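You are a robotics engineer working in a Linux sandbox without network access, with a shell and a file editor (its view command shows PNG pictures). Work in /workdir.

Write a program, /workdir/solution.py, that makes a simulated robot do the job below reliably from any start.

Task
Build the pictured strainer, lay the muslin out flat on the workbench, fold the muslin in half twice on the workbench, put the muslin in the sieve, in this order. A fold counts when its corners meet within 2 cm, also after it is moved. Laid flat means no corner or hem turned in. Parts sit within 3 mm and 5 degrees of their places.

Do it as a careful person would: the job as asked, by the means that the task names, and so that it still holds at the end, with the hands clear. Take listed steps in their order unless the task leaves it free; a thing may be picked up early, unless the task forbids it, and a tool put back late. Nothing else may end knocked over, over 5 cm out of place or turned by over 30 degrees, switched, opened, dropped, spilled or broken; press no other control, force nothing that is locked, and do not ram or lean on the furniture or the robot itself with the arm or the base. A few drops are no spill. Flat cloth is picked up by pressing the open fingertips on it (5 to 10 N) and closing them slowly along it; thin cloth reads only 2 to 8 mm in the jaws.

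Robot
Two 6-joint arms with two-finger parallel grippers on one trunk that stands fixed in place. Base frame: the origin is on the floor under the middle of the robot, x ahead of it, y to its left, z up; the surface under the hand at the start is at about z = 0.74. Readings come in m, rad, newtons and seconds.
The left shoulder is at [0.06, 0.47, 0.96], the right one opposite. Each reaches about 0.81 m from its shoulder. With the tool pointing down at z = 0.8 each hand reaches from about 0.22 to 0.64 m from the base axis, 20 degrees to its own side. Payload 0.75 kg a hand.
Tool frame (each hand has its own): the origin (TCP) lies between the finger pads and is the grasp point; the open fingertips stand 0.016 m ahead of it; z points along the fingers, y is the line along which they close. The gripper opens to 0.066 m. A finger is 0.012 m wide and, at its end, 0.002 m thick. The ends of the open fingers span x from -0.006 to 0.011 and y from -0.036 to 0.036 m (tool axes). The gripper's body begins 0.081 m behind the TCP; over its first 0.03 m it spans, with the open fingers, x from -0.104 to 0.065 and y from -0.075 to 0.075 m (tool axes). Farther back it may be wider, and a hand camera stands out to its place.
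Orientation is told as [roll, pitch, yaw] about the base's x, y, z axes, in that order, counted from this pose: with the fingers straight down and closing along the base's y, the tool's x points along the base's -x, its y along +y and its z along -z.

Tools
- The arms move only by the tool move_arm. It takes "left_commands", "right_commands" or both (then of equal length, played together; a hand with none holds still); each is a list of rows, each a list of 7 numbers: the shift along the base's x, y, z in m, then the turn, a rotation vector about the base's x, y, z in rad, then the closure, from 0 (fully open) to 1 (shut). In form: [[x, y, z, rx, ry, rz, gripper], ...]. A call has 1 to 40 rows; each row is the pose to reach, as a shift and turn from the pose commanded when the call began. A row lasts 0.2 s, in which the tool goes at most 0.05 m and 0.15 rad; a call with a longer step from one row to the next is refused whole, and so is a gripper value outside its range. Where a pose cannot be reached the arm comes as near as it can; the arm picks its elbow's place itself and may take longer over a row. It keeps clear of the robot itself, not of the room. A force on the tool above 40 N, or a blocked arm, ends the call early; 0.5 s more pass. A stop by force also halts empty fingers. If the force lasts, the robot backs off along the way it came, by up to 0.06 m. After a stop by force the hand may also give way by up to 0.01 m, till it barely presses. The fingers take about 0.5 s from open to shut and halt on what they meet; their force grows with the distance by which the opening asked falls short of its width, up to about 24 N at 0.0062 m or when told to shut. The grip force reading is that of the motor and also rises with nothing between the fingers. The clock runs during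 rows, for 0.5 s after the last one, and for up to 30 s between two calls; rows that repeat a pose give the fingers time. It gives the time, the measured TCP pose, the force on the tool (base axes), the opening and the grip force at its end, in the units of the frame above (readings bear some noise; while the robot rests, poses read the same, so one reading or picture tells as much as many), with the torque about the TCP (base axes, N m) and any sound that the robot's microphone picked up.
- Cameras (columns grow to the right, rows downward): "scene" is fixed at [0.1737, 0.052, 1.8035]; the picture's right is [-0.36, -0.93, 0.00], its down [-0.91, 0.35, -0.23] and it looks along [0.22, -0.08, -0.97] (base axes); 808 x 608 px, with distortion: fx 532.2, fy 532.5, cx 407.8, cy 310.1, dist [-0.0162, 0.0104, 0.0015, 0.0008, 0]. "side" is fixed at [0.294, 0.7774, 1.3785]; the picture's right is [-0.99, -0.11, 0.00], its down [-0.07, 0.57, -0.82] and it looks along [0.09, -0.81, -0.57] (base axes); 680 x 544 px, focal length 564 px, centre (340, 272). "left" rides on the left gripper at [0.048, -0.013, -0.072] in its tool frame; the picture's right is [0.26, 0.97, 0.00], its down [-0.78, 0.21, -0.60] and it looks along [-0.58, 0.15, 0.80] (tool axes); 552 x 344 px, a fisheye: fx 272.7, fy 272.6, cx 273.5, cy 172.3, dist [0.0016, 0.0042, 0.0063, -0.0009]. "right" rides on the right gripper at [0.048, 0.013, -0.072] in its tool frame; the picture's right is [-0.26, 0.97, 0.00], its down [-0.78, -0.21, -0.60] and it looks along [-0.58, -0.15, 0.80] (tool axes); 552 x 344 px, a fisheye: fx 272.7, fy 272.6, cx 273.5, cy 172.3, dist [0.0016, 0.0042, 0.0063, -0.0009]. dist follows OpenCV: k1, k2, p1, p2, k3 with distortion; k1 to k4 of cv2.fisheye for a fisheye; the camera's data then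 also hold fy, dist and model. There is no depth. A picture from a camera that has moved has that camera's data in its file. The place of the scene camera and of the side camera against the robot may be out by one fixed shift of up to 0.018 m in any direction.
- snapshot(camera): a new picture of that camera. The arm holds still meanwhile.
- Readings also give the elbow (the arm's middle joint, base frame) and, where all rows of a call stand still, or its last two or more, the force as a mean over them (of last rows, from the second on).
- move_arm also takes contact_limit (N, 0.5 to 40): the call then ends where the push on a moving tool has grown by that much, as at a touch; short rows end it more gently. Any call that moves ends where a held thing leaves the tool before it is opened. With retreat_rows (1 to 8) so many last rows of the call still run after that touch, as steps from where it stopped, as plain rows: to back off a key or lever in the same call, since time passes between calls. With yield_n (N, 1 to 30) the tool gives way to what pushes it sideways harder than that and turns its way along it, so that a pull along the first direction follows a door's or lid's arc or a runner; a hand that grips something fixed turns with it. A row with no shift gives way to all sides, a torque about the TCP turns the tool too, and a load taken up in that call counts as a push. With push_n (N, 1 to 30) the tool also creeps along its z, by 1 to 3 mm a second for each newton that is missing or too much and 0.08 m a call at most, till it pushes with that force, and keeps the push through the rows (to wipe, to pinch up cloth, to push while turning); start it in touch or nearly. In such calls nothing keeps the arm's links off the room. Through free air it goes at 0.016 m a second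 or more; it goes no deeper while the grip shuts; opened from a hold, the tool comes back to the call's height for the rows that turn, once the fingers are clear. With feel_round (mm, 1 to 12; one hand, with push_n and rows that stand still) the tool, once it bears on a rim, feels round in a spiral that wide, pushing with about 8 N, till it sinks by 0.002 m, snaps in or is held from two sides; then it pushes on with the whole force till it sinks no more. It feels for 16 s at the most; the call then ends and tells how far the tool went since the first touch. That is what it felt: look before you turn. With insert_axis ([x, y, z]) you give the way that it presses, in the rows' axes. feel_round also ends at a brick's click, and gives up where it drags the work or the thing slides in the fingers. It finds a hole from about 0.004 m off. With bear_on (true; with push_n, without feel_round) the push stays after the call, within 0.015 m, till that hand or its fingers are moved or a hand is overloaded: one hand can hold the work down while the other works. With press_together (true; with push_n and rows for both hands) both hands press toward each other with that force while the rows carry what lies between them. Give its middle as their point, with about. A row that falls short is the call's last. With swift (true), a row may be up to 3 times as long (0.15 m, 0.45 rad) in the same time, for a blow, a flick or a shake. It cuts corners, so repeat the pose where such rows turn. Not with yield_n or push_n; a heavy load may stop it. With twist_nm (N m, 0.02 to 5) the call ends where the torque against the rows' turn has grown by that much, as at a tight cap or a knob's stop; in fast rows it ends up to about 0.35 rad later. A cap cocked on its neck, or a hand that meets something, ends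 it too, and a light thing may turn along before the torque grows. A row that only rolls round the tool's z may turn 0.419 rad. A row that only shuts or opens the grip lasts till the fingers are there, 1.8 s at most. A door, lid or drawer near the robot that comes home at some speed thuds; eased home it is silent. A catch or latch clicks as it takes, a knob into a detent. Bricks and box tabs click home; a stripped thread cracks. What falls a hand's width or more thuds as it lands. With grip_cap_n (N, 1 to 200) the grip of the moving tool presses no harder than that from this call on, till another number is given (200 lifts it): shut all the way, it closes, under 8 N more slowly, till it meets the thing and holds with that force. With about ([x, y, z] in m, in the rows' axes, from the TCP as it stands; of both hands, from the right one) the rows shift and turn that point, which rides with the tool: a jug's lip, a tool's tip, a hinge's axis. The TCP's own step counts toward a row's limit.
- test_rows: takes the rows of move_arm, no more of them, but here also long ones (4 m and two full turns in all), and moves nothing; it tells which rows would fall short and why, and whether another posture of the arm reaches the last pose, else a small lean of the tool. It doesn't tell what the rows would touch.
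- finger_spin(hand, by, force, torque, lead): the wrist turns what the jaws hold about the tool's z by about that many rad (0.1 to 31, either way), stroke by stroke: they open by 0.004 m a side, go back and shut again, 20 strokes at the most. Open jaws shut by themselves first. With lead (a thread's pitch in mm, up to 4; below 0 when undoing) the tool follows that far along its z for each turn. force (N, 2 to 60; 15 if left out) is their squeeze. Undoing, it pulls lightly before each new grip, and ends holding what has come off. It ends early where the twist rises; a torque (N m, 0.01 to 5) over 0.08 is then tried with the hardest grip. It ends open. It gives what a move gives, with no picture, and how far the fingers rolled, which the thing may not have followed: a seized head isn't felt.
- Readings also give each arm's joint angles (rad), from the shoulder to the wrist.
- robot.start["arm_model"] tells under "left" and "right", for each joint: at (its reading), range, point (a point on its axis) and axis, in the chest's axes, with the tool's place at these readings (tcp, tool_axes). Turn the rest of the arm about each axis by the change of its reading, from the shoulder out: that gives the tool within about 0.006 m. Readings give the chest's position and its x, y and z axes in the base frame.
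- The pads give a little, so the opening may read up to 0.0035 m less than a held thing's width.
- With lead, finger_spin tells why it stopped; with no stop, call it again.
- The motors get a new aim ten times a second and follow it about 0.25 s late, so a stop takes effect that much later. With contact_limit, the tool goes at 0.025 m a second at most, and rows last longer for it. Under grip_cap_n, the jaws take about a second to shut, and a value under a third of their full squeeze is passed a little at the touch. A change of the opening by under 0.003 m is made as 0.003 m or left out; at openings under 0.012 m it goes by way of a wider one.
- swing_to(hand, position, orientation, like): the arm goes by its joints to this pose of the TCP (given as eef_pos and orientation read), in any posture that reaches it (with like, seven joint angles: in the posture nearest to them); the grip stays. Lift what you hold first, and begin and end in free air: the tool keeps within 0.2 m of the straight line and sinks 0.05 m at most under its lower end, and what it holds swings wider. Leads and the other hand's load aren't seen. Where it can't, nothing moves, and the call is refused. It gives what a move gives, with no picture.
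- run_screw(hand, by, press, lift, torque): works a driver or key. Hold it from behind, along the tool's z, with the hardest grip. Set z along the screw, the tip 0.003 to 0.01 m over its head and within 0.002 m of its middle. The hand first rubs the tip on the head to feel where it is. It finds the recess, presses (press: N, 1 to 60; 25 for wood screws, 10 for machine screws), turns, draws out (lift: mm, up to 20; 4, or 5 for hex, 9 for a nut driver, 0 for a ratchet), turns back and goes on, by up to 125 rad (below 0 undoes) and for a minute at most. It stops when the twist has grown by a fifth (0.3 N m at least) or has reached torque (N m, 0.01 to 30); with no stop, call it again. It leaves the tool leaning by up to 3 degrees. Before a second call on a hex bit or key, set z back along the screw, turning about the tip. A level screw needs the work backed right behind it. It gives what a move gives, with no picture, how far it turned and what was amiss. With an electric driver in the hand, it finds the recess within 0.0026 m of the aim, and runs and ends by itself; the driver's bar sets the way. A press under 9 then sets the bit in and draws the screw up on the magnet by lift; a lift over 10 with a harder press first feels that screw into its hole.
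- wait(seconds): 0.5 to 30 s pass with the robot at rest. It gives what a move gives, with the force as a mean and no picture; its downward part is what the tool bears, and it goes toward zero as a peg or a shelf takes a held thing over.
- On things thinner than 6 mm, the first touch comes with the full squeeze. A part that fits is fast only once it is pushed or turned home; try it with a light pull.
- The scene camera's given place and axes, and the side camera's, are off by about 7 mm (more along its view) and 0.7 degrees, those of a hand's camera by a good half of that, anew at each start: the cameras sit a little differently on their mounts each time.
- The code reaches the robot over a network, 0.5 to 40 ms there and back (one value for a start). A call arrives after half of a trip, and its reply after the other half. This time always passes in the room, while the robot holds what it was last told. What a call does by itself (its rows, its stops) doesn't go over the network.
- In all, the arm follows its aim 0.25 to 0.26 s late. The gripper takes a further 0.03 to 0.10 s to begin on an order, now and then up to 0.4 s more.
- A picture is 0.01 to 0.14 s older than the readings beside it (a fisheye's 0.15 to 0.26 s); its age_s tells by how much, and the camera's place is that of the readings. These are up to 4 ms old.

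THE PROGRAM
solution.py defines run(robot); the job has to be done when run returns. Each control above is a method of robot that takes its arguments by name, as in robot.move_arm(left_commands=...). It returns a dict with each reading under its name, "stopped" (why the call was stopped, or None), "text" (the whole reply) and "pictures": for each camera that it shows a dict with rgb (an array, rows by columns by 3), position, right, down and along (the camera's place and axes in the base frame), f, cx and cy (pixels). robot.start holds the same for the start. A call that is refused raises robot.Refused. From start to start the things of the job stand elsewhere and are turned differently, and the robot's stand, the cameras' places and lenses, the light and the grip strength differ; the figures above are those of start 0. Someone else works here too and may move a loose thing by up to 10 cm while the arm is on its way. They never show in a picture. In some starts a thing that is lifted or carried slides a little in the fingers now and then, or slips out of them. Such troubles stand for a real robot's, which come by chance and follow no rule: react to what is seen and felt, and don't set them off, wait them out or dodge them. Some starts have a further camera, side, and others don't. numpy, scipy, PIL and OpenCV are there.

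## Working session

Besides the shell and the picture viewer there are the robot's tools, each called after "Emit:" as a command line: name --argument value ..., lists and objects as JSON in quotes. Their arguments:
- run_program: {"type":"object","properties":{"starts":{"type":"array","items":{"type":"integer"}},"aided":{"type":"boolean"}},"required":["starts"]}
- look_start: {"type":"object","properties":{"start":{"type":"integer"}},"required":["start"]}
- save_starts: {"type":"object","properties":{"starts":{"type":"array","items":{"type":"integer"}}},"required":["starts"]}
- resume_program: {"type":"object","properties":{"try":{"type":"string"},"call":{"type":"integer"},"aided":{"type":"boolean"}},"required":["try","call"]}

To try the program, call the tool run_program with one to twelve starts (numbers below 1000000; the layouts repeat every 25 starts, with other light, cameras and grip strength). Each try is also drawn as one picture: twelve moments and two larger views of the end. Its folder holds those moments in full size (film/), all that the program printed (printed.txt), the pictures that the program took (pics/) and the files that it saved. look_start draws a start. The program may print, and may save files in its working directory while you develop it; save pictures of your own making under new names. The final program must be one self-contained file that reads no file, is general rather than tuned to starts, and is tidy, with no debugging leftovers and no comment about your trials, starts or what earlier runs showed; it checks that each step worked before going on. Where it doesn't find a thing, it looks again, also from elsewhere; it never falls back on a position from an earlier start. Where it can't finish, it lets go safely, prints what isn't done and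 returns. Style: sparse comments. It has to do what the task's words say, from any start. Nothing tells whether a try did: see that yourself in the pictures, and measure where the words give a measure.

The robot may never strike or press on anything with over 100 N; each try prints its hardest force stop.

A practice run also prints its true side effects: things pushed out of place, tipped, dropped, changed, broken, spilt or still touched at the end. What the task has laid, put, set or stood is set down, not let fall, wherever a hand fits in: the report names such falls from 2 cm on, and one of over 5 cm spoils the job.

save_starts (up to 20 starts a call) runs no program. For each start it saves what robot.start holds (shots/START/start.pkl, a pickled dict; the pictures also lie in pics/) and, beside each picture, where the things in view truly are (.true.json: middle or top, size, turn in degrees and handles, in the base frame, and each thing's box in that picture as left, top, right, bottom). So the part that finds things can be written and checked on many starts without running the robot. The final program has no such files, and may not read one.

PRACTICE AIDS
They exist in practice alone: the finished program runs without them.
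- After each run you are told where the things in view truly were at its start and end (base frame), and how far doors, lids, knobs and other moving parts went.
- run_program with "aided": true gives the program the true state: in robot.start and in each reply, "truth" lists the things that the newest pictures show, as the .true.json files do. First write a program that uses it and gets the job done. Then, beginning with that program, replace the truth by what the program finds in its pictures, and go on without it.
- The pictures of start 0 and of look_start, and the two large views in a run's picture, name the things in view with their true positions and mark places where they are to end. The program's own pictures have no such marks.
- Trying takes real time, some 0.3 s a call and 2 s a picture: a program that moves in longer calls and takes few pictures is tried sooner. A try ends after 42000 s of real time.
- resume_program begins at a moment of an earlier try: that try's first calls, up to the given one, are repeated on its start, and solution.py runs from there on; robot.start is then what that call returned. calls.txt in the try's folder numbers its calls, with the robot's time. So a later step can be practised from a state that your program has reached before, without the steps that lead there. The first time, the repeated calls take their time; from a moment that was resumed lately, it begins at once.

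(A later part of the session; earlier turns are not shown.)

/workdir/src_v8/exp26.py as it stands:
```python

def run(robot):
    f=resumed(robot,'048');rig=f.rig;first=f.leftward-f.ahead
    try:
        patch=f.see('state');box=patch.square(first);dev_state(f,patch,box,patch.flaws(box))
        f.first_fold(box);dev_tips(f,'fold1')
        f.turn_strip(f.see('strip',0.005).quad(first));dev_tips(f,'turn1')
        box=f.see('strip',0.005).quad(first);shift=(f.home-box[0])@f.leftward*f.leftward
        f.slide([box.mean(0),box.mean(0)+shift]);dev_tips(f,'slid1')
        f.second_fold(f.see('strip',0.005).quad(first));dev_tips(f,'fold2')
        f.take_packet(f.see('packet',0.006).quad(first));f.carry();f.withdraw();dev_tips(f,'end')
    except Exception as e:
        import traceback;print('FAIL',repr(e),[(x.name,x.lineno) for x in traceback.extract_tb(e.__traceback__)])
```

```bash
cd /workdir; cat src/build.py
```

```text
RACK = [(-0.126, w) for w in (-0.15, -0.09, -0.03, 0.03)]
SEAT = BOARD + 0.111
DEPTH = SOCKET_TOP - SOCKET_FLOOR
CORNERS = ((1, -1), (1, 1), (-1, -1), (-1, 1))
GRIP = 0.049
LEVEL = [0.01, 0.01, 0.0015, 0.006, 0.006, 0.05]
RING = Outline.join([circle(DEPTH * UP, 0.0111, RISE, 48), circle(DEPTH * UP, 0.0168, STEP, 48)])


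def leaning(p, yaw, lean):
    return frame(spin(2, yaw) @ spin(1, -lean) @ DOWN, p)


def strain_at(arm, T, rise):
    """How awkward it is for an arm to work at a pose and above it: stretched out, or with its wrist nearly straight."""
    cost = 0.0
    for P in (T, shifted(T, rise * UP)):
        q = arm.ik(P)
        if not arm.reaches(P, 0.03) or q[4] < 0.33:
            return np.inf
        cost = max(cost, 0.7 * (0.95 - q[2]), 0.5 * (0.6 - q[4]))
    return cost


def plumb(T, p):
    """T stood upright at p by the least turn."""
    axis = np.cross(T[:3, 2], UP)
    return frame(rot(unit(axis) * np.arcsin(min(norm(axis), 1))) @ T[:3, :3], p)


def sieve_hull(T):
    return apply(T, np.vstack([square(SIEVE, z, STEP).points for z in (0, SIEVE_TALL)]))


class Builder:
    def __init__(self, job):
        self.job, self.rig = job, job.rig
        self.planted, self.racked = [], list(RACK)

    def slot(self, place):
        return apply(self.job.board, [*place, 0])

    def socket(self, corner):
        return apply(self.job.stand, [corner[0] * SOCKET, corner[1] * SOCKET, SOCKET_FLOOR])

    def behind_legs(self, view, hidden):
        for corner in self.planted:
            cover(view, leg_hull(frame(np.eye(3), self.socket(corner))), hidden)
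        return hidden

    def see_held_leg(self, view, arm, held):
        """The leg's pose in the hand, where it may have slid or pivoted about the closing line."""
        across = unit(np.cross([0, 1, 0], held[:3, 2]))
        leg = arm.pose @ frame(np.column_stack([across, np.cross(held[:3, 2], across), held[:3, 2]]), held[:3, 3])
        fits = []
        for shift, slide, pivot in ((0.002, 0.007, 0.04), (0.007, 0.025, 0.3)):
            fits.append(fit_leg(view, leg, inv(held)[2, 3], (shift, 0.002), slide, (0.04, pivot)))
            if fits[0][1] > 0.8:
                break
        leg, seen = fits[0] if fits[-1][1] < fits[0][1] + 0.1 else fits[-1]
        return inv(arm.pose) @ leg, seen

    def see_ring(self, view, floor, hidden, span):
        ring, seen = settle_on(view, RING, frame(np.eye(3), floor), [0.003] * 2 + [1e-5] * 4, [(span, 0.0005)] * 2 + [FIXED] * 4, hidden, (3, 2))
        return ring[:3, 3], seen

    def see_socket(self, view, corner, hidden, span):
        """Where the hand's camera has a socket's floor, or None."""
        middle = [corner[0] * SOCKET, corner[1] * SOCKET, SOCKET_FLOOR]
        pivot = frame(np.eye(3), middle)
        grid = [(span, 0.0015), (span, 0.0015), FIXED, FIXED, FIXED, (4 * span, 0.012)]
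        both = Outline.join([STAND_EDGES.moved(inv(pivot)), RING])
        rough, share = settle_on(view, both, self.job.stand @ pivot, [0.01, 0.01, 0.0005, 0.003, 0.003, 0.05], grid, self.behind_legs(view, hidden))
        floor, seen = self.see_ring(view, rough[:3, 3], hidden, 0.0015)
        trace_build('  socket', view.number, round(share, 2), round(seen, 2), (rough[:3, 3] - self.socket(corner)) * 1000)
        if share + seen < 0.8:
            return None
        self.job.stand = level(flat(rough @ inv(pivot)), BOARD)
        return floor if seen > 0.4 else rough[:3, 3]

    def things(self, but=None):
        """Points on the legs that stand about."""
        feet = [self.socket(c) for c in self.planted] + [self.slot(p) for p in self.racked if p != but]
        return np.reshape([p + z * UP for p in feet for z in (0.04, 0.06, 0.08, 0.1, 0.115)], (-1, 3))

    def best_yaw(self, arm, foot, lean, things):
        """Cost and yaw of the best way to have a leaning hand round a leg that stands at a place."""
        ways = [(np.inf, 0.0)]
        for aside in np.arange(-1.0, 1.01, 0.2):
            T = leaning(foot + GRIP * UP, arm.bearing(foot) + aside, lean)
            cost = strain_at(arm, T, 0.09)
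            if np.isfinite(cost):
                room = min(clearance(shifted(T, z * UP), things) for z in (0, 0.02))
                ways.append((cost + 0.2 * abs(aside) + 30 * max(0.02 - room, 0), arm.bearing(foot) + aside))
        return min(ways)

    def plan_leg(self, corner):
        """Arm, place in the rack, lean and yaw for taking a leg to a socket."""
        ways = []
        for arm in self.rig.arms:
            for lean in np.arange(0.1, 0.8, 0.06):
                cost = self.best_yaw(arm, self.socket(corner), lean, self.things())[0] + 0.5 * lean + 2 * max(lean - 0.45, 0)
                for place in self.racked * bool(np.isfinite(cost)):
                    more, yaw = self.best_yaw(arm, self.slot(place), lean, self.things(place))
                    ways.append((cost + 0.5 * more, arm, place, lean, yaw))
        best = min(ways, key=lambda way: way[0], default=[np.inf])
        if not np.isfinite(best[0]):
            raise Failure('no leg is in reach for one of the sockets')
        trace_build('corner', corner, best[1].name, round(best[3], 2), self.rig.clock, best[0])
        return best[1:]

    def clear_off(self, arm, width=0.046):
        self.rig.jaws({arm: width})
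        self.rig.go(arm, shifted(arm.pose, max(BOARD + LEG + 0.03 - arm.p[2], 0.01) * UP))

    def take_leg(self, arm, foot, yaw, lean):
        """Grips a standing leg and lifts it; gives its pose in the hand."""
        rig, leg = self.rig, frame(rotz(yaw), foot)
        above = leaning(foot + (LEG + 0.03) * UP, yaw, lean)
        rig.go(arm, shifted(arm.pose, max(above[2, 3] - arm.p[2], 0) * UP), above, step=0.048, grip=0.35)
        for span in (0.012, 0.004):
            leg, seen = fit_leg(rig.look(arm), leg, 0.0, (span, span), 0.004, (0.0, 0.0), 0.012)
            trace_build('  leg seen', round(seen, 2), (leg[:3, 3] - foot) * 1000)
            if seen < 0.45:
                return None
            grasp = leaning(at(apply(leg, GRIP * UP), foot[2] + GRIP), yaw, lean)
            if apart(arm.pose, grasp)[0] > 0.002:
                rig.go(arm, shifted(grasp, max(arm.p[2] - grasp[2, 3], 0) * UP), grasp, step=0.025)
        rig.jaws({arm: 0}, 3)
        if not 0.014 < arm.width < 0.022:
            return None
        held = inv(arm.pose) @ leg
        held[1, 3] = 0
        rig.go(arm, shifted(arm.pose, 0.025 * UP), step=0.012)
        return held

    def survey_socket(self, arm, held, corner, lean):
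        """Holds the leg over or beside its socket, where the hand's camera sees the ring; gives the socket's floor."""
        rig, floor = self.rig, self.socket(corner)
        cost, yaw = self.best_yaw(arm, floor, lean, self.things())
        if not np.isfinite(cost):
            return None
        view = rig.look(arm)
        hidden = cover(view, leg_hull(arm.pose @ held), fingers(view))
        over = plumb(level([0, 0, yaw - yaw_and_tilt(arm.pose)[0]]) @ arm.pose @ held, floor + 0.052 * UP) @ inv(held)

        def merit(T):
            pixels = view.project(apply(arm.pose @ inv(T), RING.points + floor))
            return np.mean(view.inside(pixels, 8) & (sample(hidden, pixels[None])[0] == 0)) - 4 * apart(T, over)[0]

        spots = [shifted(over, rotz(yaw) @ [a, b, 0]) for a in np.arange(-0.03, 0.021, 0.01) for b in np.arange(-0.03, 0.031, 0.01)]
        spot = max((T for T in spots if arm.reaches(T, 0.02)), key=merit, default=over)
        rig.go(arm, shifted(arm.pose, max(BOARD + 0.065 - (arm.pose @ held)[2, 3], 0) * UP), shifted(spot, max(arm.p[2] - spot[2, 3], 0.008) * UP), spot)
        view = rig.look(arm)
        return self.see_socket(view, corner, cover(view, leg_hull(arm.pose @ held), fingers(view)), 0.012)

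    def align_leg(self, arm, held, floor, aside, corner):
        """Brings the held leg plumb over a socket, with an offset; gives its pose in the hand and the pose it is to have."""
        leg = plumb(arm.pose @ held, floor)
        self.rig.go(arm, *(shifted(leg, z * UP) @ inv(held) for z in (0.052, DEPTH + 0.016)), step=0.02)
        for k in range(7):
            view = self.rig.look(arm)
            held, seen = self.see_held_leg(view, arm, held)
            if arm.width < 0.014 or seen < 0.4:
                return None
            now = arm.pose @ held
            ring, sure = self.see_ring(view, floor, cover(view, leg_hull(now), fingers(view)), 0.005)
            floor = ring if sure > 0.45 else floor
            leg, off = plumb(now, floor + aside), now[:3, 3] - floor - aside
            trace_build('  hover', view.number, round(seen, 2), round(sure, 2), 'off', off * 1000, 'held', held[:3, 3] * 1000, 'tilt', np.degrees(now[:2, 2]), dev_leg(self, view, corner))
            if k == 6 or (norm(off[:2]) < 0.0006 + 0.0001 * k and DEPTH + 0.002 < off[2] < DEPTH + 0.013 and norm(now[:2, 2]) < 0.02):
                return held, leg
            self.rig.ease_down(arm, shifted(leg, (DEPTH + 0.007) * UP) @ inv(held))

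    def sink_leg(self, arm, held, leg):
        """Works the held leg down with a light, circling push, since a hard one wedges it; gives how high its foot stays."""
        def height():
            return (arm.pose @ held - leg)[2, 3]

        for _ in range(4):
            top = height()
            radius = np.array([-0.004, 0.002] if top > DEPTH - 0.006 else [-0.002, 0.001])
            helix = [[*toward(0.9 * k) * radius * min(0.5 + k / 10, 1, 14 - k), max(top - 0.002 - 0.0005 * k, 0)] for k in range(15)]
            self.rig.play({arm: [shifted(leg, rotz(arm.bearing(arm.p)) @ d) @ inv(held) for d in helix]}, forces={arm: [-1.5 * UP] * 15})
            held = self.see_held_leg(self.rig.look(arm), arm, held)[0]
            trace_build('  felt', (arm.pose @ held - leg)[:3, 3] * 1000)
            if height() < 0.006 or top - height() < 0.002:
                break
        return height()

    def insert_leg(self, arm, held, corner, lean):
        """Gets the held leg's foot into a socket; gives the pose that it is to have and its height above that, or None if it is lost."""
        for aside in (DEV_ASIDE[len(self.planted)], 0.0, 0.0015, -0.0015, 0.0, 0.003, -0.003, 0.0):
            floor = self.survey_socket(arm, held, corner, lean)
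            if floor is None and arm.width > 0.014:
                self.job.relocate()
            aside *= at(toward(arm.bearing(arm.p)), 0.0)
            aligned = floor is not None and self.align_leg(arm, held, floor, aside, corner)
            if arm.width < 0.014:
                return None
            if aligned:
                held, leg = aligned
                self.rig.go(arm, shifted(leg, (DEPTH - 0.01) * UP) @ inv(held), step=0.004, gain=0)
                trace_build('  probe', (arm.pose @ held - leg)[:3, 3] * 1000)
                height = self.sink_leg(arm, held, shifted(leg, -aside))
                if height < DEPTH - 0.005:
                    return shifted(leg, -aside), height
                self.rig.go(arm, shifted(leg, (DEPTH + 0.016) * UP) @ inv(held), step=0.008)
        raise Failure('a leg does not go into its socket')

    def plant_leg(self, arm, held, corner, lean):
        rig, inserted = self.rig, self.insert_leg(arm, held, corner, lean)
        if inserted is None:
            return False
        leg, height = inserted
        for k in range(3):
            rig.jaws({arm: 0.026}, 2)
            if height < 0.009 or k == 2:
                break
            T, seen = fit_leg(rig.look(arm), shifted(leg, height / 2 * UP), DEPTH, (0.005, 0.005), height / 2 + 0.004, (0.1, 0.1), DEPTH)
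            trace_build('  caged', round(seen, 2), (T - leg)[2, 3] * 1000)
            if seen < 0.5 or T[2, 3] - leg[2, 3] < 0.007:
                break
            rig.jaws({arm: 0}, 2)
            height = self.sink_leg(arm, inv(arm.pose) @ T, leg)
        self.clear_off(arm)
        return self.stands(arm, leg)

    def stands(self, arm, leg):
        """Whether a leg stands at its place, as the hand's camera has it from above or from further back."""
        middle, back = apply(leg, LEG / 2 * UP), -toward(arm.bearing(arm.p))
        for away in (0.0, 0.13, 0.18):
            if away:
                self.rig.go(arm, shifted(arm.pose, 0.02 * UP), peer(arm, middle + at(away * back, 0.2), middle))
            T, seen = fit_leg(self.rig.look(arm), leg, 0.0, (0.004 + 0.02 * away,) * 2, 0.025, (0.06, 0.06), DEPTH)
            trace_build('  planted', round(seen, 2), (T[:3, 3] - leg[:3, 3]) * 1000, np.degrees(T[:2, 2]), away)
            if seen > 0.6 and abs(T[2, 3] - leg[2, 3]) < 0.015 and away >= DEV['away']:
                return True
        return False

    def legs(self):
        missed = []
        while len(self.planted) < 4:
            corner = CORNERS[len(self.planted)]
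            arm, place, lean, yaw = self.plan_leg(corner)
            self.job.park(self.rig.other(arm))
            held = self.take_leg(arm, self.slot(place), yaw, lean)
            if held is not None or missed.count(place) > 1:
                self.racked.remove(place)
            if held is not None and self.plant_leg(arm, held, corner, lean):
                self.planted.append(corner)
            else:
                missed.append(place)
                self.clear_off(arm)
                self.job.relocate()

    def see_sieve(self, view, T, grid, sigma, hidden):
        return settle_on(view, sieve_outline(apply(inv(T), view.eye)), T, sigma, grid, hidden, (6, 4, 3, 2))

    def sieve_grips(self, sieve):
        """Ways to carry the sieve by a wall: cost, arm, its pose in the sieve, and the sieve's quarter turns on the legs."""
        seat = shifted(self.job.stand, (SEAT - BOARD) * UP)
        legs = np.array([self.socket(c)[:2] for c in self.planted])
        for arm in self.rig.arms:
            for wall in range(4):
                for yaw in (0, np.pi):
                    local = quarter(wall) @ frame(rotz(yaw), [0, SIEVE - SIEVE_WALL / 2, SIEVE_TALL - 0.003])
                    for k in range(4):
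                        ends = [sieve @ local, seat @ quarter(k) @ local]
                        twist = [abs(wrap(heading(T[:, 0]) - arm.bearing(T[:3, 3]))) for T in ends]
                        if max(twist) < 1.4 and norm(legs - ends[0][:2, 3]).min() > 0.11:
                            for lean in np.arange(0, 0.8, 0.06):
                                hand = leaning(np.zeros(3), 0, lean)
                                cost = 0.5 * strain_at(arm, ends[0] @ hand, 0.15) + strain_at(arm, ends[1] @ hand, 0.05)
                                yield cost + 0.6 * lean + 0.1 * sum(twist) + 0.3 * apart(*ends)[1], arm, local @ hand, k

    def watch(self, arms, sieve, span):
        """Poses of the sieve and the stand from the scene camera and some hands' cameras together."""
        views = [self.rig.look(arm) for arm in arms] + [self.rig.look()]
        masks = [fingers(view) for view in views]
        grid = [(span, 0.002)] * 3 + [(4 * span, 0.015)] * 2 + [FIXED]
        sieve, _ = self.see_sieve(views[0], sieve, grid, [0.005] * 3 + [0.03] * 3, masks[0])
        stand, sights = self.job.stand, []
        for k, (view, mask) in enumerate(zip(views, masks)):
            def eye(x, k=k, view=view):
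                return inv(view.pose @ nudge(x[9 + 6 * k:15 + 6 * k]))

            def base(x, eye=eye):
                return eye(x) @ stand @ level(x[6:9])

            under = cover(view, sieve_hull(sieve), mask.copy())
            sights += [(view, sieve_outline(apply(inv(sieve), view.eye)), mask, lambda x, eye=eye: eye(x) @ sieve @ nudge(x)),
                       (view, STAND_EDGES, self.behind_legs(view, under.copy()), base)]
            if view.fisheye:
                sights.append((view, legs_outline(apply(inv(stand), view.eye)), under, base))
        sigma = [0.005] * 3 + [0.03] * 3 + [0.003, 0.003, 0.02] + ([0.002] * 3 + [0.008] * 3) * len(arms) + [0.0005] * 6
        x, _, found = refine(sights, np.zeros(len(sigma)), sigma, (6, 4, 3, 2))
        self.job.stand = stand @ level(x[6:9])
        self.counts = [len(f[0]) for f in found]
        self.view = views[-1]
        return sieve @ nudge(x)

    def misplaced(self, sieve):
        """How far each of the sieve's holes is from its place on the legs."""
        seat = shifted(self.job.stand, (SEAT - BOARD) * UP)
        seat = seat @ quarter(round(heading((inv(seat) @ sieve)[:, 0]) / (np.pi / 2)))
        holes = at(np.array(CORNERS) * SOCKET, 0.0)
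        E = inv(seat) @ sieve
        trace_build('  watch', self.view.number, self.counts, 'off', (sieve - seat)[:3, 3] * 1000, np.degrees(rotvec(E[:3, :3])), dev_sieve(self, self.view))
        return seat, apply(sieve, holes) - apply(seat, holes)

    def take_sieve(self):
        """Grips the sieve by a wall; gives the arm, its pose in the sieve, and the sieve's quarter turns on the legs."""
        rig = self.rig
        sieve, seen = find_sieve(rig.look())
        cost, arm, local, turns = min(self.sieve_grips(sieve), key=lambda way: way[0], default=[np.inf] * 4)
        if not np.isfinite(cost):
            return None
        trace_build('sieve', seen, arm.name, cost, local[:3, 3], turns, rig.clock)
        rig.go(arm, shifted(sieve @ local, 0.17 * UP), shifted(sieve @ local, 0.1 * UP), step=0.048, grip=0.45)
        for height in (0.032, 0.0):
            view = rig.look(arm)
            new, seen = self.see_sieve(view, sieve, [(0.012, 0.001), (0.012, 0.001), FIXED, FIXED, FIXED, (0.036, 0.006)], LEVEL, fingers(view))
            trace_build('  seen', seen, (new - sieve)[:3, 3] * 1000, np.degrees(rotvec(new[:3, :3] @ sieve[:3, :3].T)))
            sieve = new
            if seen < 0.48:
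                break
            rig.go(arm, shifted(sieve @ local, (arm.pose - sieve @ local)[2, 3] * UP), shifted(sieve @ local, height * UP), step=0.01 + height / 2)
            if rig.halted:
                break
        else:
            rig.jaws({arm: 0}, 3)
            trace_build('  width', arm.width)
            if 0.004 < arm.width < 0.013:
                return arm, inv(sieve) @ arm.pose, turns
        self.clear_off(arm, 0.036)
        return None

    def lower_sieve(self, arms, local, aside):
        """Lines the held sieve up over the legs and lowers it part of the way; gives its seat, its offsets and the hand's pose in it."""
        arm = arms[1]
        for i in range(6):
            sieve = self.watch(arms, arm.pose @ inv(local), 0.004 if i else 0.008)
            seat, off = self.misplaced(sieve)
            local = inv(sieve) @ arm.pose
            if norm((off - aside)[:, :2]).max() < 0.0015 + 0.0002 * i and np.ptp(off[:, 2]) < 0.004 and off[:, 2].max() < 0.04:
                break
            self.rig.ease_down(arm, shifted(seat, aside + 0.033 * UP) @ local)
        self.rig.go(arm, shifted(seat, aside + 0.006 * UP) @ local, step=0.005, gain=0)
        sieve = self.watch(arms, arm.pose @ inv(local), 0.008)
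        return *self.misplaced(sieve), inv(sieve) @ arm.pose

    def mount_sieve(self, arm, local, turns):
        """Sets the held sieve on the legs while the other hand's camera watches; tells whether it sits."""
        rig, stand, watcher = self.rig, self.job.stand, self.rig.other(arm)
        rig.go(arm, shifted(arm.pose, 0.03 * UP), shifted(arm.pose, 0.16 * UP), step=0.02)
        if arm.width < 0.004:
            self.clear_off(arm)
            return False
        post = peer(watcher, apply(stand, [-0.26, 0.2 * watcher.side, 0.26]), apply(stand, [0, 0, 0.07]))
        rig.move({arm: [shifted(stand, (SEAT - BOARD + 0.048) * UP) @ quarter(turns) @ local], watcher: [post]})
        for aside in (0.0, 0.0, 0.0025, -0.0025, 0.0, 0.0045, -0.0045, 0.0):
            if arm.width < 0.004:
                break
            seat, off, local = self.lower_sieve((watcher, arm), local, aside * at(unit((stand - post)[:2, 3]), 0.0))
            if off[:, 2].max() < 0.014:
                rig.go(arm, shifted(seat, -0.001 * UP) @ local, step=0.005, gain=0)
                rig.jaws({arm: 0.036}, 2)
                rig.go(arm, shifted(arm.pose, 0.08 * UP))
                sieve = self.watch((watcher, arm), seat, 0.006)
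                seat, off = self.misplaced(sieve)
                if np.abs(off[:, 2]).max() < 0.006 and norm(off).max() < 0.009:
                    return True
                rig.go(arm, sieve @ local, step=0.025)
                rig.jaws({arm: 0}, 3)
            rig.go(arm, shifted(arm.pose, 0.025 * UP), shifted(seat, 0.04 * UP) @ local, step=0.01)
        else:
            raise Failure('the sieve does not go on the legs')
        self.clear_off(arm)
        return False

    def sieve(self):
        for _ in range(5):
            self.job.relocate()
            hold = self.take_sieve()
            if hold and self.mount_sieve(*hold):
                self.job.park()
                trace_build('  end', dev_sieve(self, self.rig.look()), [dev_leg(self, None, c)[1:] for c in CORNERS])
                return
        raise Failure('the sieve is not on the legs')
```

```bash
cd /workdir; cat src/dev.py src/exp24.py src/exp26.py; cat cl.sh rl.sh bl.sh tags.py
```

```text
import pickle, os
np.set_printoptions(linewidth=200, suppress=True, precision=4)
LOG=[]
KNOWN={}
def print(*a):
    with open('log.txt','a') as f: f.write(' '.join(str(x) for x in a)+'\n')
def note_truth(T):
    legs=[t for t in T if t['name']=='bamboo leg']
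    if legs: KNOWN['legs']=legs
    KNOWN.update({t['name']:t for t in T[::-1]})
_look=Rig.look
def look(self,arm=None,tag=''):
    name=arm.name if arm else 'scene'
    r=self.robot.snapshot(camera=name);T=r.get('truth') or []
    if not KNOWN: note_truth(self.robot.start.get('truth') or [])
    note_truth(T)
    view=View(r['pictures'][name])
    if arm: view.pose=arm.pose@arm.mount
    elif self.scene_pose is not None: view.pose=self.scene_pose
    import sys
    tag=tag or sys._getframe(1).f_code.co_name
    LOG.append(1);view.number=len(LOG);view.truth=T
    state={a.name:dict(pose=a.pose,q=a.q,errors=a.errors,mount=a.mount,width=a.width) for a in self.arms}
    pickle.dump((name,tag,dict(r['pictures'][name],pose=view.pose,state=state,calls=CALLS[0]),T),open('snap%03d.pkl'%len(LOG),'wb'))
    return view
Rig.look=look
def side(rig,tag=''):
    try: r=rig.robot.snapshot(camera='side')
    except rig.robot.Refused: return
    LOG.append(1);pickle.dump(('side',tag,r['pictures']['side'],r.get('truth') or []),open('snap%03d.pkl'%len(LOG),'wb'))
CALLS=[0]
_take=Rig.take
def take(self,reply):
    self.clock=reply['clock']
    import re,sys
    where=[]
    fr=sys._getframe(1)
    while fr: where.append(fr.f_code.co_name);fr=fr.f_back
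    where='<'.join(w for w in where if w not in('send','play','move','go','travel','run','<module>'))[:28]
    if reply['stopped']: print('   STOP',round(reply['clock'],1),where,reply['stopped'][8:52])
    for m in re.findall(r'(\w+) hand out of reach[^(]*\(([^)]*)',reply['text']): 
        if reply['clock']>DEV.get('short',0)+3: print('   SHORT',round(reply['clock'],1),where,m[0],m[1][:30])
        DEV['short']=reply['clock']
    return _take(self,reply)
Rig.take=take
def save_state(job,name='state.pkl'):
    pickle.dump(dict(arms={a.name:(a.errors,a.mount,a.nominal) for a in job.rig.arms},scene=job.rig.scene_pose,stand=job.stand,board=job.board,known=KNOWN),open(name,'wb'))
def load_state(job,name):
    d=pickle.load(open(name,'rb'))
    for a in job.rig.arms: a.errors,a.mount,a.nominal=d['arms'][a.name]
    job.rig.scene_pose,job.stand,job.board=d['scene'],d['stand'],d['board'];KNOWN.update(d['known'])
def true_stand():
    s=KNOWN['drip stand'];return level([*s['centre'][:2],np.radians(s['yaw']+90)],BOARD)
def dev_leg(b,view,corner):
    if 'legs' not in KNOWN: return ''
    S=true_stand();want=np.array([corner[0]*.0875,corner[1]*.0875,SOCKET_FLOOR+LEG/2])
    d,t=min(((apply(inv(S),t['centre'])-want,t['tilt']) for t in KNOWN['legs']),key=lambda x:norm(x[0]))
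    return 'TRUE',(d*1000).round(1),t
def dev_sieve(b,view):
    t=[t for t in view.truth if t['name']=='sieve' and 'centre' in t]
    if not t: return ''
    t=t[0];S=true_stand()
    return 'TRUE',(apply(inv(S),t['centre'])*1000).round(1),t['tilt'],wrap(t['yaw']-KNOWN['drip stand']['yaw'],90),t['foot_top_z']

def start_no():
    import re
    return int(re.search(r'start(\d+)',os.getcwd())[1])
def quick(job):
    name=f'/workdir/states/{start_no()}.pkl'
    if os.path.exists(name): load_state(job,name);job.park()
    else: job.calibrate();save_state(job)
def mus():
    m=KNOWN['muslin'];return np.array(m['own_corners']),m.get('lies_open')
def true_corners(f):
    G=f.job.stand@inv(true_stand());c=apply(G,mus()[0]);c[:,2]=mus()[0][:,2];return c
def try_build(job):
    job.calibrate();save_state(job)
    b=Builder(job)
    try: b.legs();b.sieve()
    except Failure as e:
        print('FAIL',e);job.rig.jaws({a:0.06 for a in job.rig.arms});job.park()
    save_state(job,'built.pkl')
    print('end',job.rig.clock)
def mm(x): return np.round(np.asarray(x)*1000).astype(int)

import itertools
DEV=dict(away=0,tries=22,aside=0.064,track=[(.05,.048),(.1,.042),(.135,.032)],jut=.032,bite=.02,edge=0,on=0,thin=0.00115,beyond=0.002)
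def ordered(f,box):
    c=true_corners(f);ways=[np.roll(c[::d],k,0) for d in (1,-1) for k in range(4)]
    return min(ways,key=lambda x:np.sum(np.minimum(norm(x[:,:2]-box),.15)))
def dev_pinch(f,grasps,how):
    for arm in grasps: f.rig.look(arm,'pinched')
    c=true_corners(f);name=[n+str(w.index(how)) for n,w in (('H',AT_HEM),('T',TOP_LAYER),('B',BOTH_LAYERS)) if how in w][0]
    print('  pinch',name,*[f'{a.name[0]}{a.width*1000:.1f} t{np.sort(mm(norm(c-a.tip)))[0]} s{np.degrees(f.grips[a].skew):.0f}' for a,(T,e) in grasps.items()],'#',len(LOG))
def dev_hang(f):
    f.rig.look(None,'hang');side(f.rig,'hang');c=true_corners(f);out=[]
    for a in f.rig.arms:
        i=np.argmin(norm(c-a.tip));b=min([(i+1)%4,(i-1)%4],key=lambda m:c[m,2]);out.append(norm(c[b]-a.tip))
    print('  hang',mm(out),'f',*[round(float(np.dot(a.force[:2],f.leftward))) for a in f.rig.arms])
def dev_state(f,patch,box,flaws):
    if patch.area<.5*SIDE**2: return print('state',round(f.rig.clock),mus()[1],'#',len(LOG))
    c=ordered(f,box);d=norm(c[:,:2]-box-.004*unit(box.mean(0)-box))
    print('state',round(f.rig.clock),mus()[1],*[f'{mm(x)}/{mm(y)}z{mm(p[2]-BENCH)}' for x,y,p in zip(flaws,d,c)],'at',mm(f.local(box[0])-f.local(f.home)),'#',len(LOG))
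def dev_half(f,hem,flaws):
    c=true_corners(f);low=c[np.argsort(c[:,2])[:2]];low=low[np.argsort(-low[:,1])];o=f.local(f.home);wide=norm(hem[1]-hem[0])>.2
    print('  half',mm(flaws),'seen',mm(f.local(hem[:2])-o).ravel(),'off',mm(f.local(low[:,:2])-f.local(hem[:1+wide])).ravel(),'#',len(LOG))
    if wide: DEV['low']=[int(np.argmin(norm(c-p))) for p in low]
def dev_tips(f,tag):
    f.rig.look(None,tag);c=true_corners(f);a,b=DEV.get('low',(0,1));d=(b-a)%4;c=c[[a,(a-d)%4,(b+d)%4,b]];loc=f.local(c[:,:2])
    if tag.endswith('1'): print(tag.upper(),round(f.rig.clock),'L',mm(loc[1]-loc[0]),'R',mm(loc[2]-loc[3]),'z',mm(c[:,2]-BENCH),'#',len(LOG))
    else: print(tag.upper(),round(f.rig.clock),mm(loc[0]-f.local(f.home if tag!='end' else f.job.stand[:2,3])),*mm(loc[1:]-loc[0]),'z',mm(c[:,2]-BENCH),'gap',mm(norm(loc[:,None]-loc).max()),mm(norm(c[:,None]-c).max()),'#',len(LOG))
def trace_build(*a):
    with open('build.txt','a') as f: f.write(' '.join(str(x) for x in a)+'\n')
DEV_ASIDE=[0,0,0,0]
def resumed(robot,run='031'):
    old=pickle.load(open(f'/workdir/shots/{start_no()%25}/start.pkl','rb'))
    robot.start['pictures']=old['pictures']
    for k in old: robot.start.setdefault(k,old[k])
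    job=Job(robot);load_state(job,f'/workdir/runs/{run}_start{start_no()}/built.pkl')
    f=Folder(job);job.rig.clock=0
    f.follow_strainer();f.home=f.choose_home();f.withdraw()
    return f
def measure(f,xy):
    arm=f.right;T=f.hands.stances({arm:f.wish(arm,xy,0.0)})[arm];f.visit({arm:shifted(T,0.03*UP)},grip=0.9);f.rig.go(arm,shifted(T,0.008*UP),step=0.015);z=[]
    for n in (5,15):
        f.rig.play({arm:[T]*3},forces={arm:[-0.7*n*UP,-n*UP,-n*UP]},dogged=True);z.append(round((arm.tip[2]-BENCH)*1000,1))
    f.rig.go(arm,shifted(T,0.03*UP),step=0.015,gain=0);return [float(x) for x in z]

def dev_held(f):
    for a in f.rig.arms: f.rig.look(a,'held')
    c=true_corners(f);B=f.bench[:3,:3]
    print('  held',*[a.name[0]+' '+' '.join(str(mm((p-a.tip)@B)) for p in c[np.argsort(c[:,2])] if norm(p-a.tip)<.07) for a in f.rig.arms])
def dev_low(f,spot):
    a=f.left;f.rig.look(a,'low');p=apply(a.pose,[0,a.width/2,TIP]);print('  low',mm([*(f.local(p[:2])-spot),p[2]-BENCH]),'tips',*[mm([*(f.local(c[:2])-spot),c[2]-BENCH]) for c in true_corners(f)])
def dev_scooped(f):
    a=f.left;f.rig.look(a,'pinched');c=true_corners(f);B=f.bench[:3,:3]
    print('  scooped',round(a.width*1000,1),*[mm((p-a.tip)@B) for p in c],'#',len(LOG))

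def run(robot):
    job=Job(robot);rig=job.rig
    job.calibrate();save_state(job)
    b=Builder(job);DEV['away']=0.13*(start_no()%3==1)
    try: b.legs();b.sieve()
    except Failure as e:
        print('FAIL',e);return
    save_state(job,'built.pkl');print('built',round(rig.clock))
    f=Folder(job);print('home',mm(f.local(f.home)));DEV['on']=start_no()%2;DEV['wipe']=start_no()//2%2
    try:
        f.make_room();f.withdraw()
        for k in range(3):
            try:
                hem=f.first_fold(*f.flatten());axes=unit(hem[[1,3]]-hem[0])
                ends={arm:Corner(hem[i],unit(axes[1]+arm.side*axes[0]),slant=arm.side*np.pi/4) for i,arm in enumerate(rig.arms)}
                if f.can_pinch(ends): f.inspect(ends)
                f.withdraw();dev_tips(f,'fold1')
                box=f.see('strip',0.005).quad(f.leftward-f.ahead);f.iron(box);dev_tips(f,'iron1')
                f.second_fold(f.see('strip',0.005));f.withdraw();dev_tips(f,'fold2')
                f.scoop(f.jut(f.see('packet',0.006)));f.carry();f.withdraw();dev_tips(f,'end');trace_build('  end', dev_sieve(None, rig.look()), [dev_leg(None, None, c)[1:] for c in CORNERS])
                return
            except Slip:
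                print('SLIP');f.put_down()
                if rig.clock>750: return
    except Exception as e:
        import traceback;print('FAIL',repr(e),[(x.name,x.lineno) for x in traceback.extract_tb(e.__traceback__)])

def run(robot):
    f=resumed(robot,'048');rig=f.rig;first=f.leftward-f.ahead
    try:
        c=true_corners(f);o=np.argsort(-c[:,1]);a=min(o[:2],key=lambda k:c[k,2]);DEV['low']=[a,[k for k in o[2:] if (k-a)%2][0]]
        dev_tips(f,'fold1')
        f.second_fold(f.see('strip',0.004));dev_tips(f,'fold2')
        f.scoop(f.see('packet',0.006).quad(first));f.carry();f.withdraw();dev_tips(f,'end')
    except Exception as e:
        import traceback;print('FAIL',repr(e),[(x.name,x.lineno) for x in traceback.extract_tb(e.__traceback__)])
#!/bin/bash
r=$1; shift
for s in "$@"; do echo "== $s"; grep -vE "STOP|SHORT" /workdir/runs/${r}_start$s/log.txt | sed -E 's/np.int64//g; s/ +/ /g; s/\[ /[/g; s/ (l|r) w([0-9.]+) h[0-9]+//g; s/tip\[([0-9]+) [0-9]+\]/t\1/g; s/\[True, True\]//; s/ drag//; s/ # /#/; s/^ //' | tr '\n' ';' | sed 's/;state/\nS/g'; echo; done
#!/bin/bash
cd /workdir; d=$(ls -d runs/*_start* | sort | tail -1); date +%H:%M; echo $d; cat $d/log.txt | cut -c1-170; python3 tags.py ${2:-5} ${3:-.7} ${d#runs/} ${1:-right:,left:,fold2,jut,end,side:}
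#!/bin/bash
for d in /workdir/runs/$1_*; do echo -n "${d##*start}:"; sed 's/[][]/ /g' $d/build.txt | awk '/^corner/{printf " |%s%s ",substr($4,1,1),$5} /hover/{printf "h"} /probe/{printf "P%.0f",$4} /felt/{printf "f%.0f",$4} /caged/{printf "c%.0f",$3} /^  seen/{printf "s%.2f ",$2} /down/{printf "d%.0f",$4} /planted/{printf " ok%.1f",$2} /^sieve/{printf " |S"} /^relocate/{printf " R"} /watch/{printf "w"} / end/{s=$0;gsub(/array|TRUE|[(),\047]/,"",s);gsub(/ +/," ",s);printf "\n   %s",s}'; echo; grep -h "FAIL\|STOP" $d/log.txt | head -3; done
import sys,glob
from devlib import *
# tags.py cols scale run tag,tag [zoom]
cols=int(sys.argv[1]);sc=float(sys.argv[2]);tags=sys.argv[4].split(',');ims=[];lab=[];zoom=len(sys.argv)>5
for run in sys.argv[3].split(','):
  for k in range(1,len(glob.glob(f'/workdir/runs/{run}/snap*.pkl'))+1):
    cam,tag,_,_=pickle.load(open(f'/workdir/runs/{run}/snap{k:03d}.pkl','rb'))
    if not any(t in cam+':'+tag for t in tags): continue
    v=vw(run,k);im=v.rgb[...,::-1].copy();m=muslin(v.truth)
    if v.cam in('left','right'):
        im=im[::-1,::-1].copy()
        if zoom: im=cv2.resize(im[150:322,138:414],(552,344),interpolation=cv2.INTER_CUBIC)
    elif m:
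        u=v.project(np.array(m['centre']));w,h=(368,230) if v.cam=='side' else (184,115) if zoom else (276,172)
        x,y=int(np.clip(u[0]-w/2,0,v.w-w)),int(np.clip(u[1]-h/2,0,v.h-h));im=cv2.resize(im[y:y+h,x:x+w],(552,344),interpolation=cv2.INTER_CUBIC)
    else: im=cv2.resize(im,(552,344))
    ims.append(im);lab.append(f'{run[9:]} {k} {v.cam} {v.tag}')
sheet(ims,cols,'/workdir/v/a.png',sc,lab)
```

```bash
cd /workdir; ls runs | grep 048; ./cl.sh 048 1 | cut -c1-260 | head -40; python3 tags.py 6 .5 048_start1 state
```

```text
048_start0
048_start1
048_start10
048_start2
048_start3
048_start4
048_start7
048_start9
== 1
built 275;home [-216 -142];strainer 0.69 [51 51] -3
S 293 0.22#97;spread 0;slide 2 [-52 122];pinch H0 l2.3 t17 s-5 r2.3 t7 s5#103;hang [238 276] f 22 -3
S 328 0.59 88/28z5 130/270z1 29/2z1 5/6z8 at [17 38]#105;slide 4 [128 -38]
S 343 0.69 64/5z8 119/257z1 13/4z1 10/13z8 at [149 -14]#106;slide 4 [-12 14]
S 360 0.69 65/4z8 119/259z1 12/4z1 10/11z8 at [134 -2]#107;spread 1;slide 2 [-128 16];slide 2 [2 -1];pinch T0 l1.7 t26 s108 r2.0 t21 s-5#114;hang [257 240] f 16 5;SLIP
S 429 0.24#116;spread 2;pinch T0 l1.7 t17 s18 r3.6 t60 s5#121;hang [238 218] f 10 0
S 458 0.48#123;spread 3;pinch T0 l1.7 t25 s5 r7.9 t18 s-5#128;SLIP
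S 493 0.25#129;spread 4;pinch T0 r2.6 t37 s-0#132
S 524 0.35#133;spread 5;pinch H0 l2.0 t15 s-3 r1.7 t17 s5#138;SLIP
S 555 0.29#139;spread 6;slide 2 [1 9];pinch T0 l2.0 t14 s108 r2.3 t41 s-5#145;hang [202 159] f 22 -4
S 597 0.33#147;spread 7;pinch T0 l1.7 t27 s18 r2.3 t29 s5#152;hang [218 183] f 24 -3
S 636 0.36#154;spread 8;pinch T0 l1.7 t19 s108 r1.7 t36 s-5#159;hang [246 195] f 12 -1
S 673 0.79 56/33z37 84/111z25 0/4z11 11/6z17 at [-14 20]#161;slide 4 [69 -20]
S 689 0.88 19/5z4 40/33z1 11/5z3 10/6z16 at [12 -41]#162;slide 4 [-4 41]
S 704 0.82 31/3z5 68/68z1 40/23z1 13/9z16 at [-31 -41]#163;spread 9;pinch T0 r0.0 t27 s0#166;pinch T1 r1.7 t16 s0#168
S 738 0.39#169;spread 10;pinch H0 l7.9 t29 s-5 r2.6 t20 s5#174;hang [234 241] f 23 -2
S 765 0.44#176;spread 11;slide 2 [-9 6];pinch T0 l0.0 t39 s39 r1.7 t14 s-5#182;pinch T1 l2.3 t30 s39#184;hang [158 208] f 13 8
S 820 0.68 93/111z1 93/119z4 17/16z11 36/53z1 at [-78 -2]#186;slide 4 [86 2]
S 835 0.86 26/1z1 29/33z19 0/8z9 42/61z2 at [9 -4]#187;slide 4 [-1 4]
S 851 0.89 11/5z1 19/30z19 0/6z9 36/55z2 at [-3 -17]#188;relay A;pinch H0 l0.0 t28 s7 r2.0 t12 s5#192;pinch H1 l2.0 t9 s7#194;hang [218 239] f 19 -1
S 886 0.88 39/14z12 49/53z13 0/5z9 21/36z8 at [-4 -16]#196;slide 4 [17 16]
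S 901 0.91 0/8z8 17/36z15 0/4z9 31/44z10 at [-6 -20]#197;relay B;pinch H0 l2.0 t22 s108 r2.6 t6 s-5#201;hang [219 222] f 19 2
S 931 0.74 2/28z37 0/39z12 87/105z1 75/74z1 at [7 -19]#203;slide 4 [1 19];FAIL Failure('the muslin does not lie flat') [('run', 2379), ('flatten', 2079)];
```

View /workdir/v/a.png

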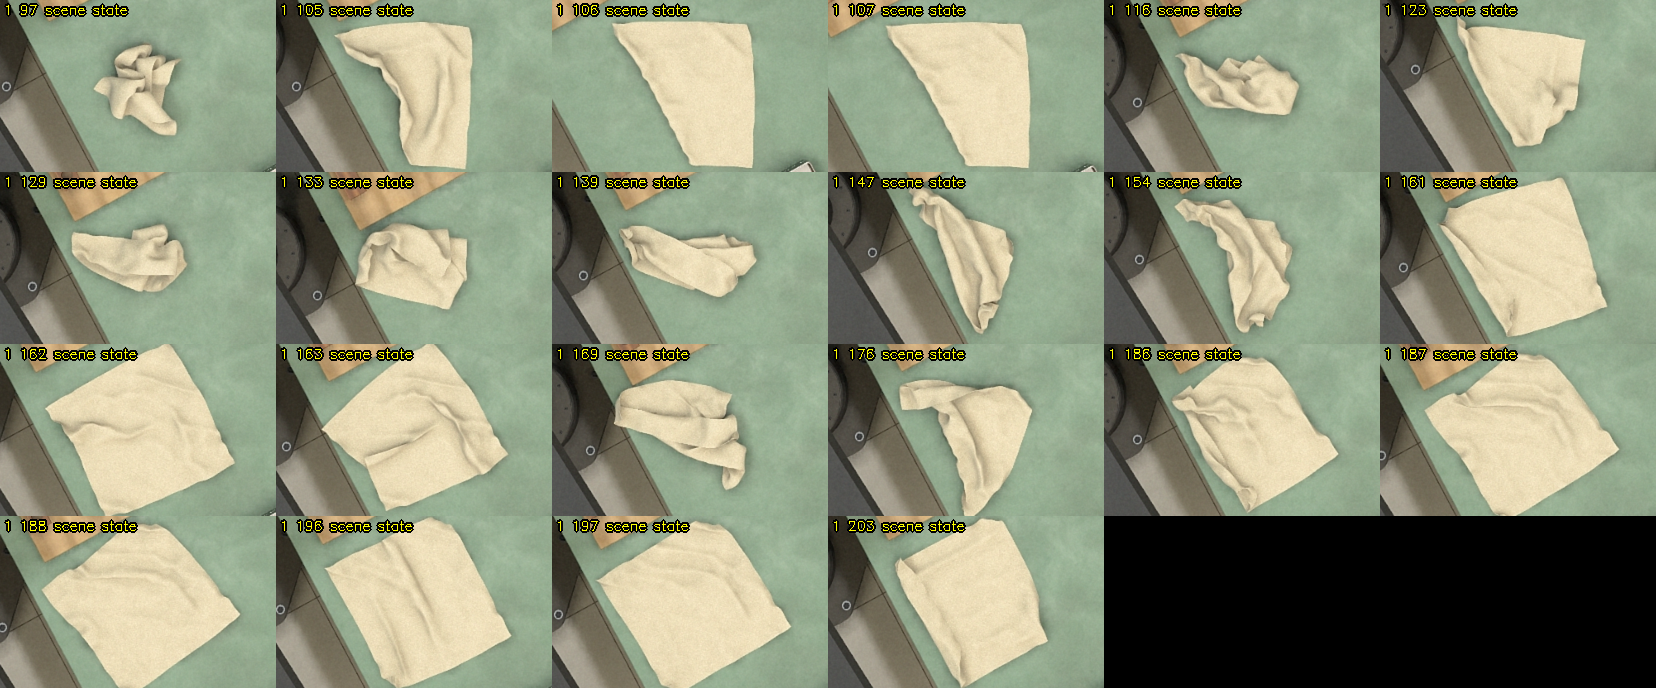

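```bash
cd /workdir; for s in 3 4 7 10; do ./cl.sh 048 $s | cut -c1-210 | grep "^S\|^=="; done; python3 tags.py 7 .42 048_start0,048_start9 state
```

```text
== 3
S 263 0.22#89;spread 0;slide 2 [-37 104];pinch H0 l1.8 t15 s-5 r1.8 t6 s5#95;hang [232 209] f 14 7
S 301 0.69 96/121z5 87/63z1 0/7z1 49/43z9 at [-29 8]#97;slide 4 [67 -8]
S 315 0.71 83/98z4 89/76z1 0/8z1 26/21z11 at [30 7]#98;slide 4 [27 -7]
S 330 0.69 87/95z4 97/82z1 11/6z1 19/14z11 at [40 1]#99;spread 1;slide 2 [-50 88];pinch T0 l2.1 t19 s79 r1.8 t17 s-5#105;hang [234 238] f 14 3
S 377 0.97 0/10z0 0/4z11 0/5z1 14/24z1 at [-20 3]#107;slide 4 [28 -3]
S 391 0.96 3/7z1 4/3z1 0/6z1 13/23z1 at [4 13]#108;smooth r
S 410 0.96 3/7z1 3/3z1 0/5z1 12/22z1 at [5 13]#109;pinch H0 l1.8 t12 s7 r1.4 t15 s5#113;hang [233 260] f 20 0;half [7 14] seen [12 16 -6 -254] off [24 -14 1 1]#115;land [0 0] [3 2];land [1 2] [3 1];land [-2 6] 
== 4
S 230 0.23#91;spread 0;slide 2 [-154 47];pinch H0 l1.7 t8 s-5 r2.4 t18 s5#97;hang [235 164] f 7 1
S 271 0.79 47/11z2 93/111z8 0/4z1 3/5z1 at [11 15]#99;slide 4 [62 -15]
S 287 0.96 0/5z5 0/2z5 0/5z1 4/5z1 at [60 -2]#100;pinch H0 l1.7 t9 s-108 r1.7 t13 s5#104;hang [246 263] f 0 1;half [9 4] seen [21 38 -15 -231] off [14 -6 9 -2]#106;land [0 3] [3 0];land [2 3] [3 -1];land [3 2] 
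== 7
S 249 0.24#85;spread 0;slide 2 [-60 73];pinch H0 l2.5 t10 s-5 r1.9 t25 s5#91;hang [225 230] f 14 5
S 285 0.88 19/12z8 34/35z1 0/4z1 35/30z9 at [-1 22]#93;slide 4 [30 -22]
S 300 0.95 9/8z10 10/15z1 0/2z1 6/10z10 at [-5 -25]#94;smooth l;smooth r
S 323 0.94 10/7z8 4/13z1 0/1z1 8/12z10 at [-2 -23]#95;pinch H0 l0.0 t26 s-5 r1.6 t12 s5#99;pinch H1 l2.0 t10 s1#101;hang [231 264] f -2 1;half [2 0] seen [15 17 -18 -253] off [8 3 1 6]#103;land [3 5] [3 3];land
== 10
S 228 0.27#82;spread 0;slide 2 [-108 22];pinch H0 l6.0 t12 s-5 r1.5 t17 s5#89;hang [252 253] f 17 -4
S 272 0.98 10/3z1 0/4z9 0/11z1 2/13z17 at [5 0]#92;slide 4 [3 0]
S 289 0.95 7/2z1 2/6z5 0/11z1 1/15z17 at [4 4]#94;pinch H0 l1.9 t6 s-5 r1.8 t19 s5#98;hang [236 249] f -7 2;half [1 0] seen [25 0 27 -273] off [3 2 -3 4]#100;land [0 3] [-5 3];land [-1 5] [-6 4];land [-1 4] [-6
S 410 0.49 129/140z3 111/130z12 0/120z1 7/119z1 at [-141 -64]#136;spread 0;pinch H0 l1.9 t14 s-5 r1.6 t19 s5#142;hang [236 252] f 16 -4
S 441 0.98 11/5z2 0/6z19 0/4z1 0/7z13 at [-5 3]#145;slide 4 [13 -3]
S 459 0.97 12/3z2 0/4z6 0/8z1 0/8z13 at [6 3]#147
S 460 0.97 11/1z2 0/6z6 0/5z1 0/8z13 at [8 2]#149;pinch H0 l2.2 t9 s-5 r1.6 t15 s5#153;hang [241 250] f -4 2;half [0 0] seen [16 -1 19 -275] off [2 -1 0 2]#155;land [0 0] [-2 1];land [0 1] [-2 2];land [1 0] [-1
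S 597 0.26#196;spread 0;pinch H0 l0.0 t39 s-5 r1.1 t131 s5#201;pinch H1 l1.6 t21 s-5 r0.0 t130 s5#205;pinch H2 r0.0 t124 s11#207;SLIP
S 642 0.26#209;spread 1;pinch T0 l0.0 t28 s56 r0.0 t153 s-5#214;pinch T1 l1.9 t23 s56 r1.9 t134 s-5#218;SLIP
S 687 0.26#220;spread 2;pinch T0 l0.0 t46 s-5 r1.3 t34 s5#225;pinch T1 l2.2 t46 s-5#227;hang [137 243] f 10 5
S 725 0.27#230;spread 3;pinch T0 l0.0 t34 s39 r1.6 t20 s-5#235;pinch T1 l1.6 t39 s45#237;hang [135 231] f 16 2
S 769 0.74 84/130z2 65/45z1 0/7z3 35/33z13 at [-67 -21]#240;slide 4 [75 21]
S 786 0.94 3/9z2 11/8z8 0/12z3 1/12z14 at [5 -7]#242;smooth r
S 800 0.94 4/10z2 9/6z9 0/12z3 1/13z14 at [6 -6]#244;pinch H0 l1.8 t7 s-5 r1.8 t10 s5#248;hang [237 243] f -3 5;half [1 0] seen [27 0 29 -272] off [3 7 0 7]#250;land [1 6] [-5 6];land [2 6] [-5 6];land [1 6] [-
```

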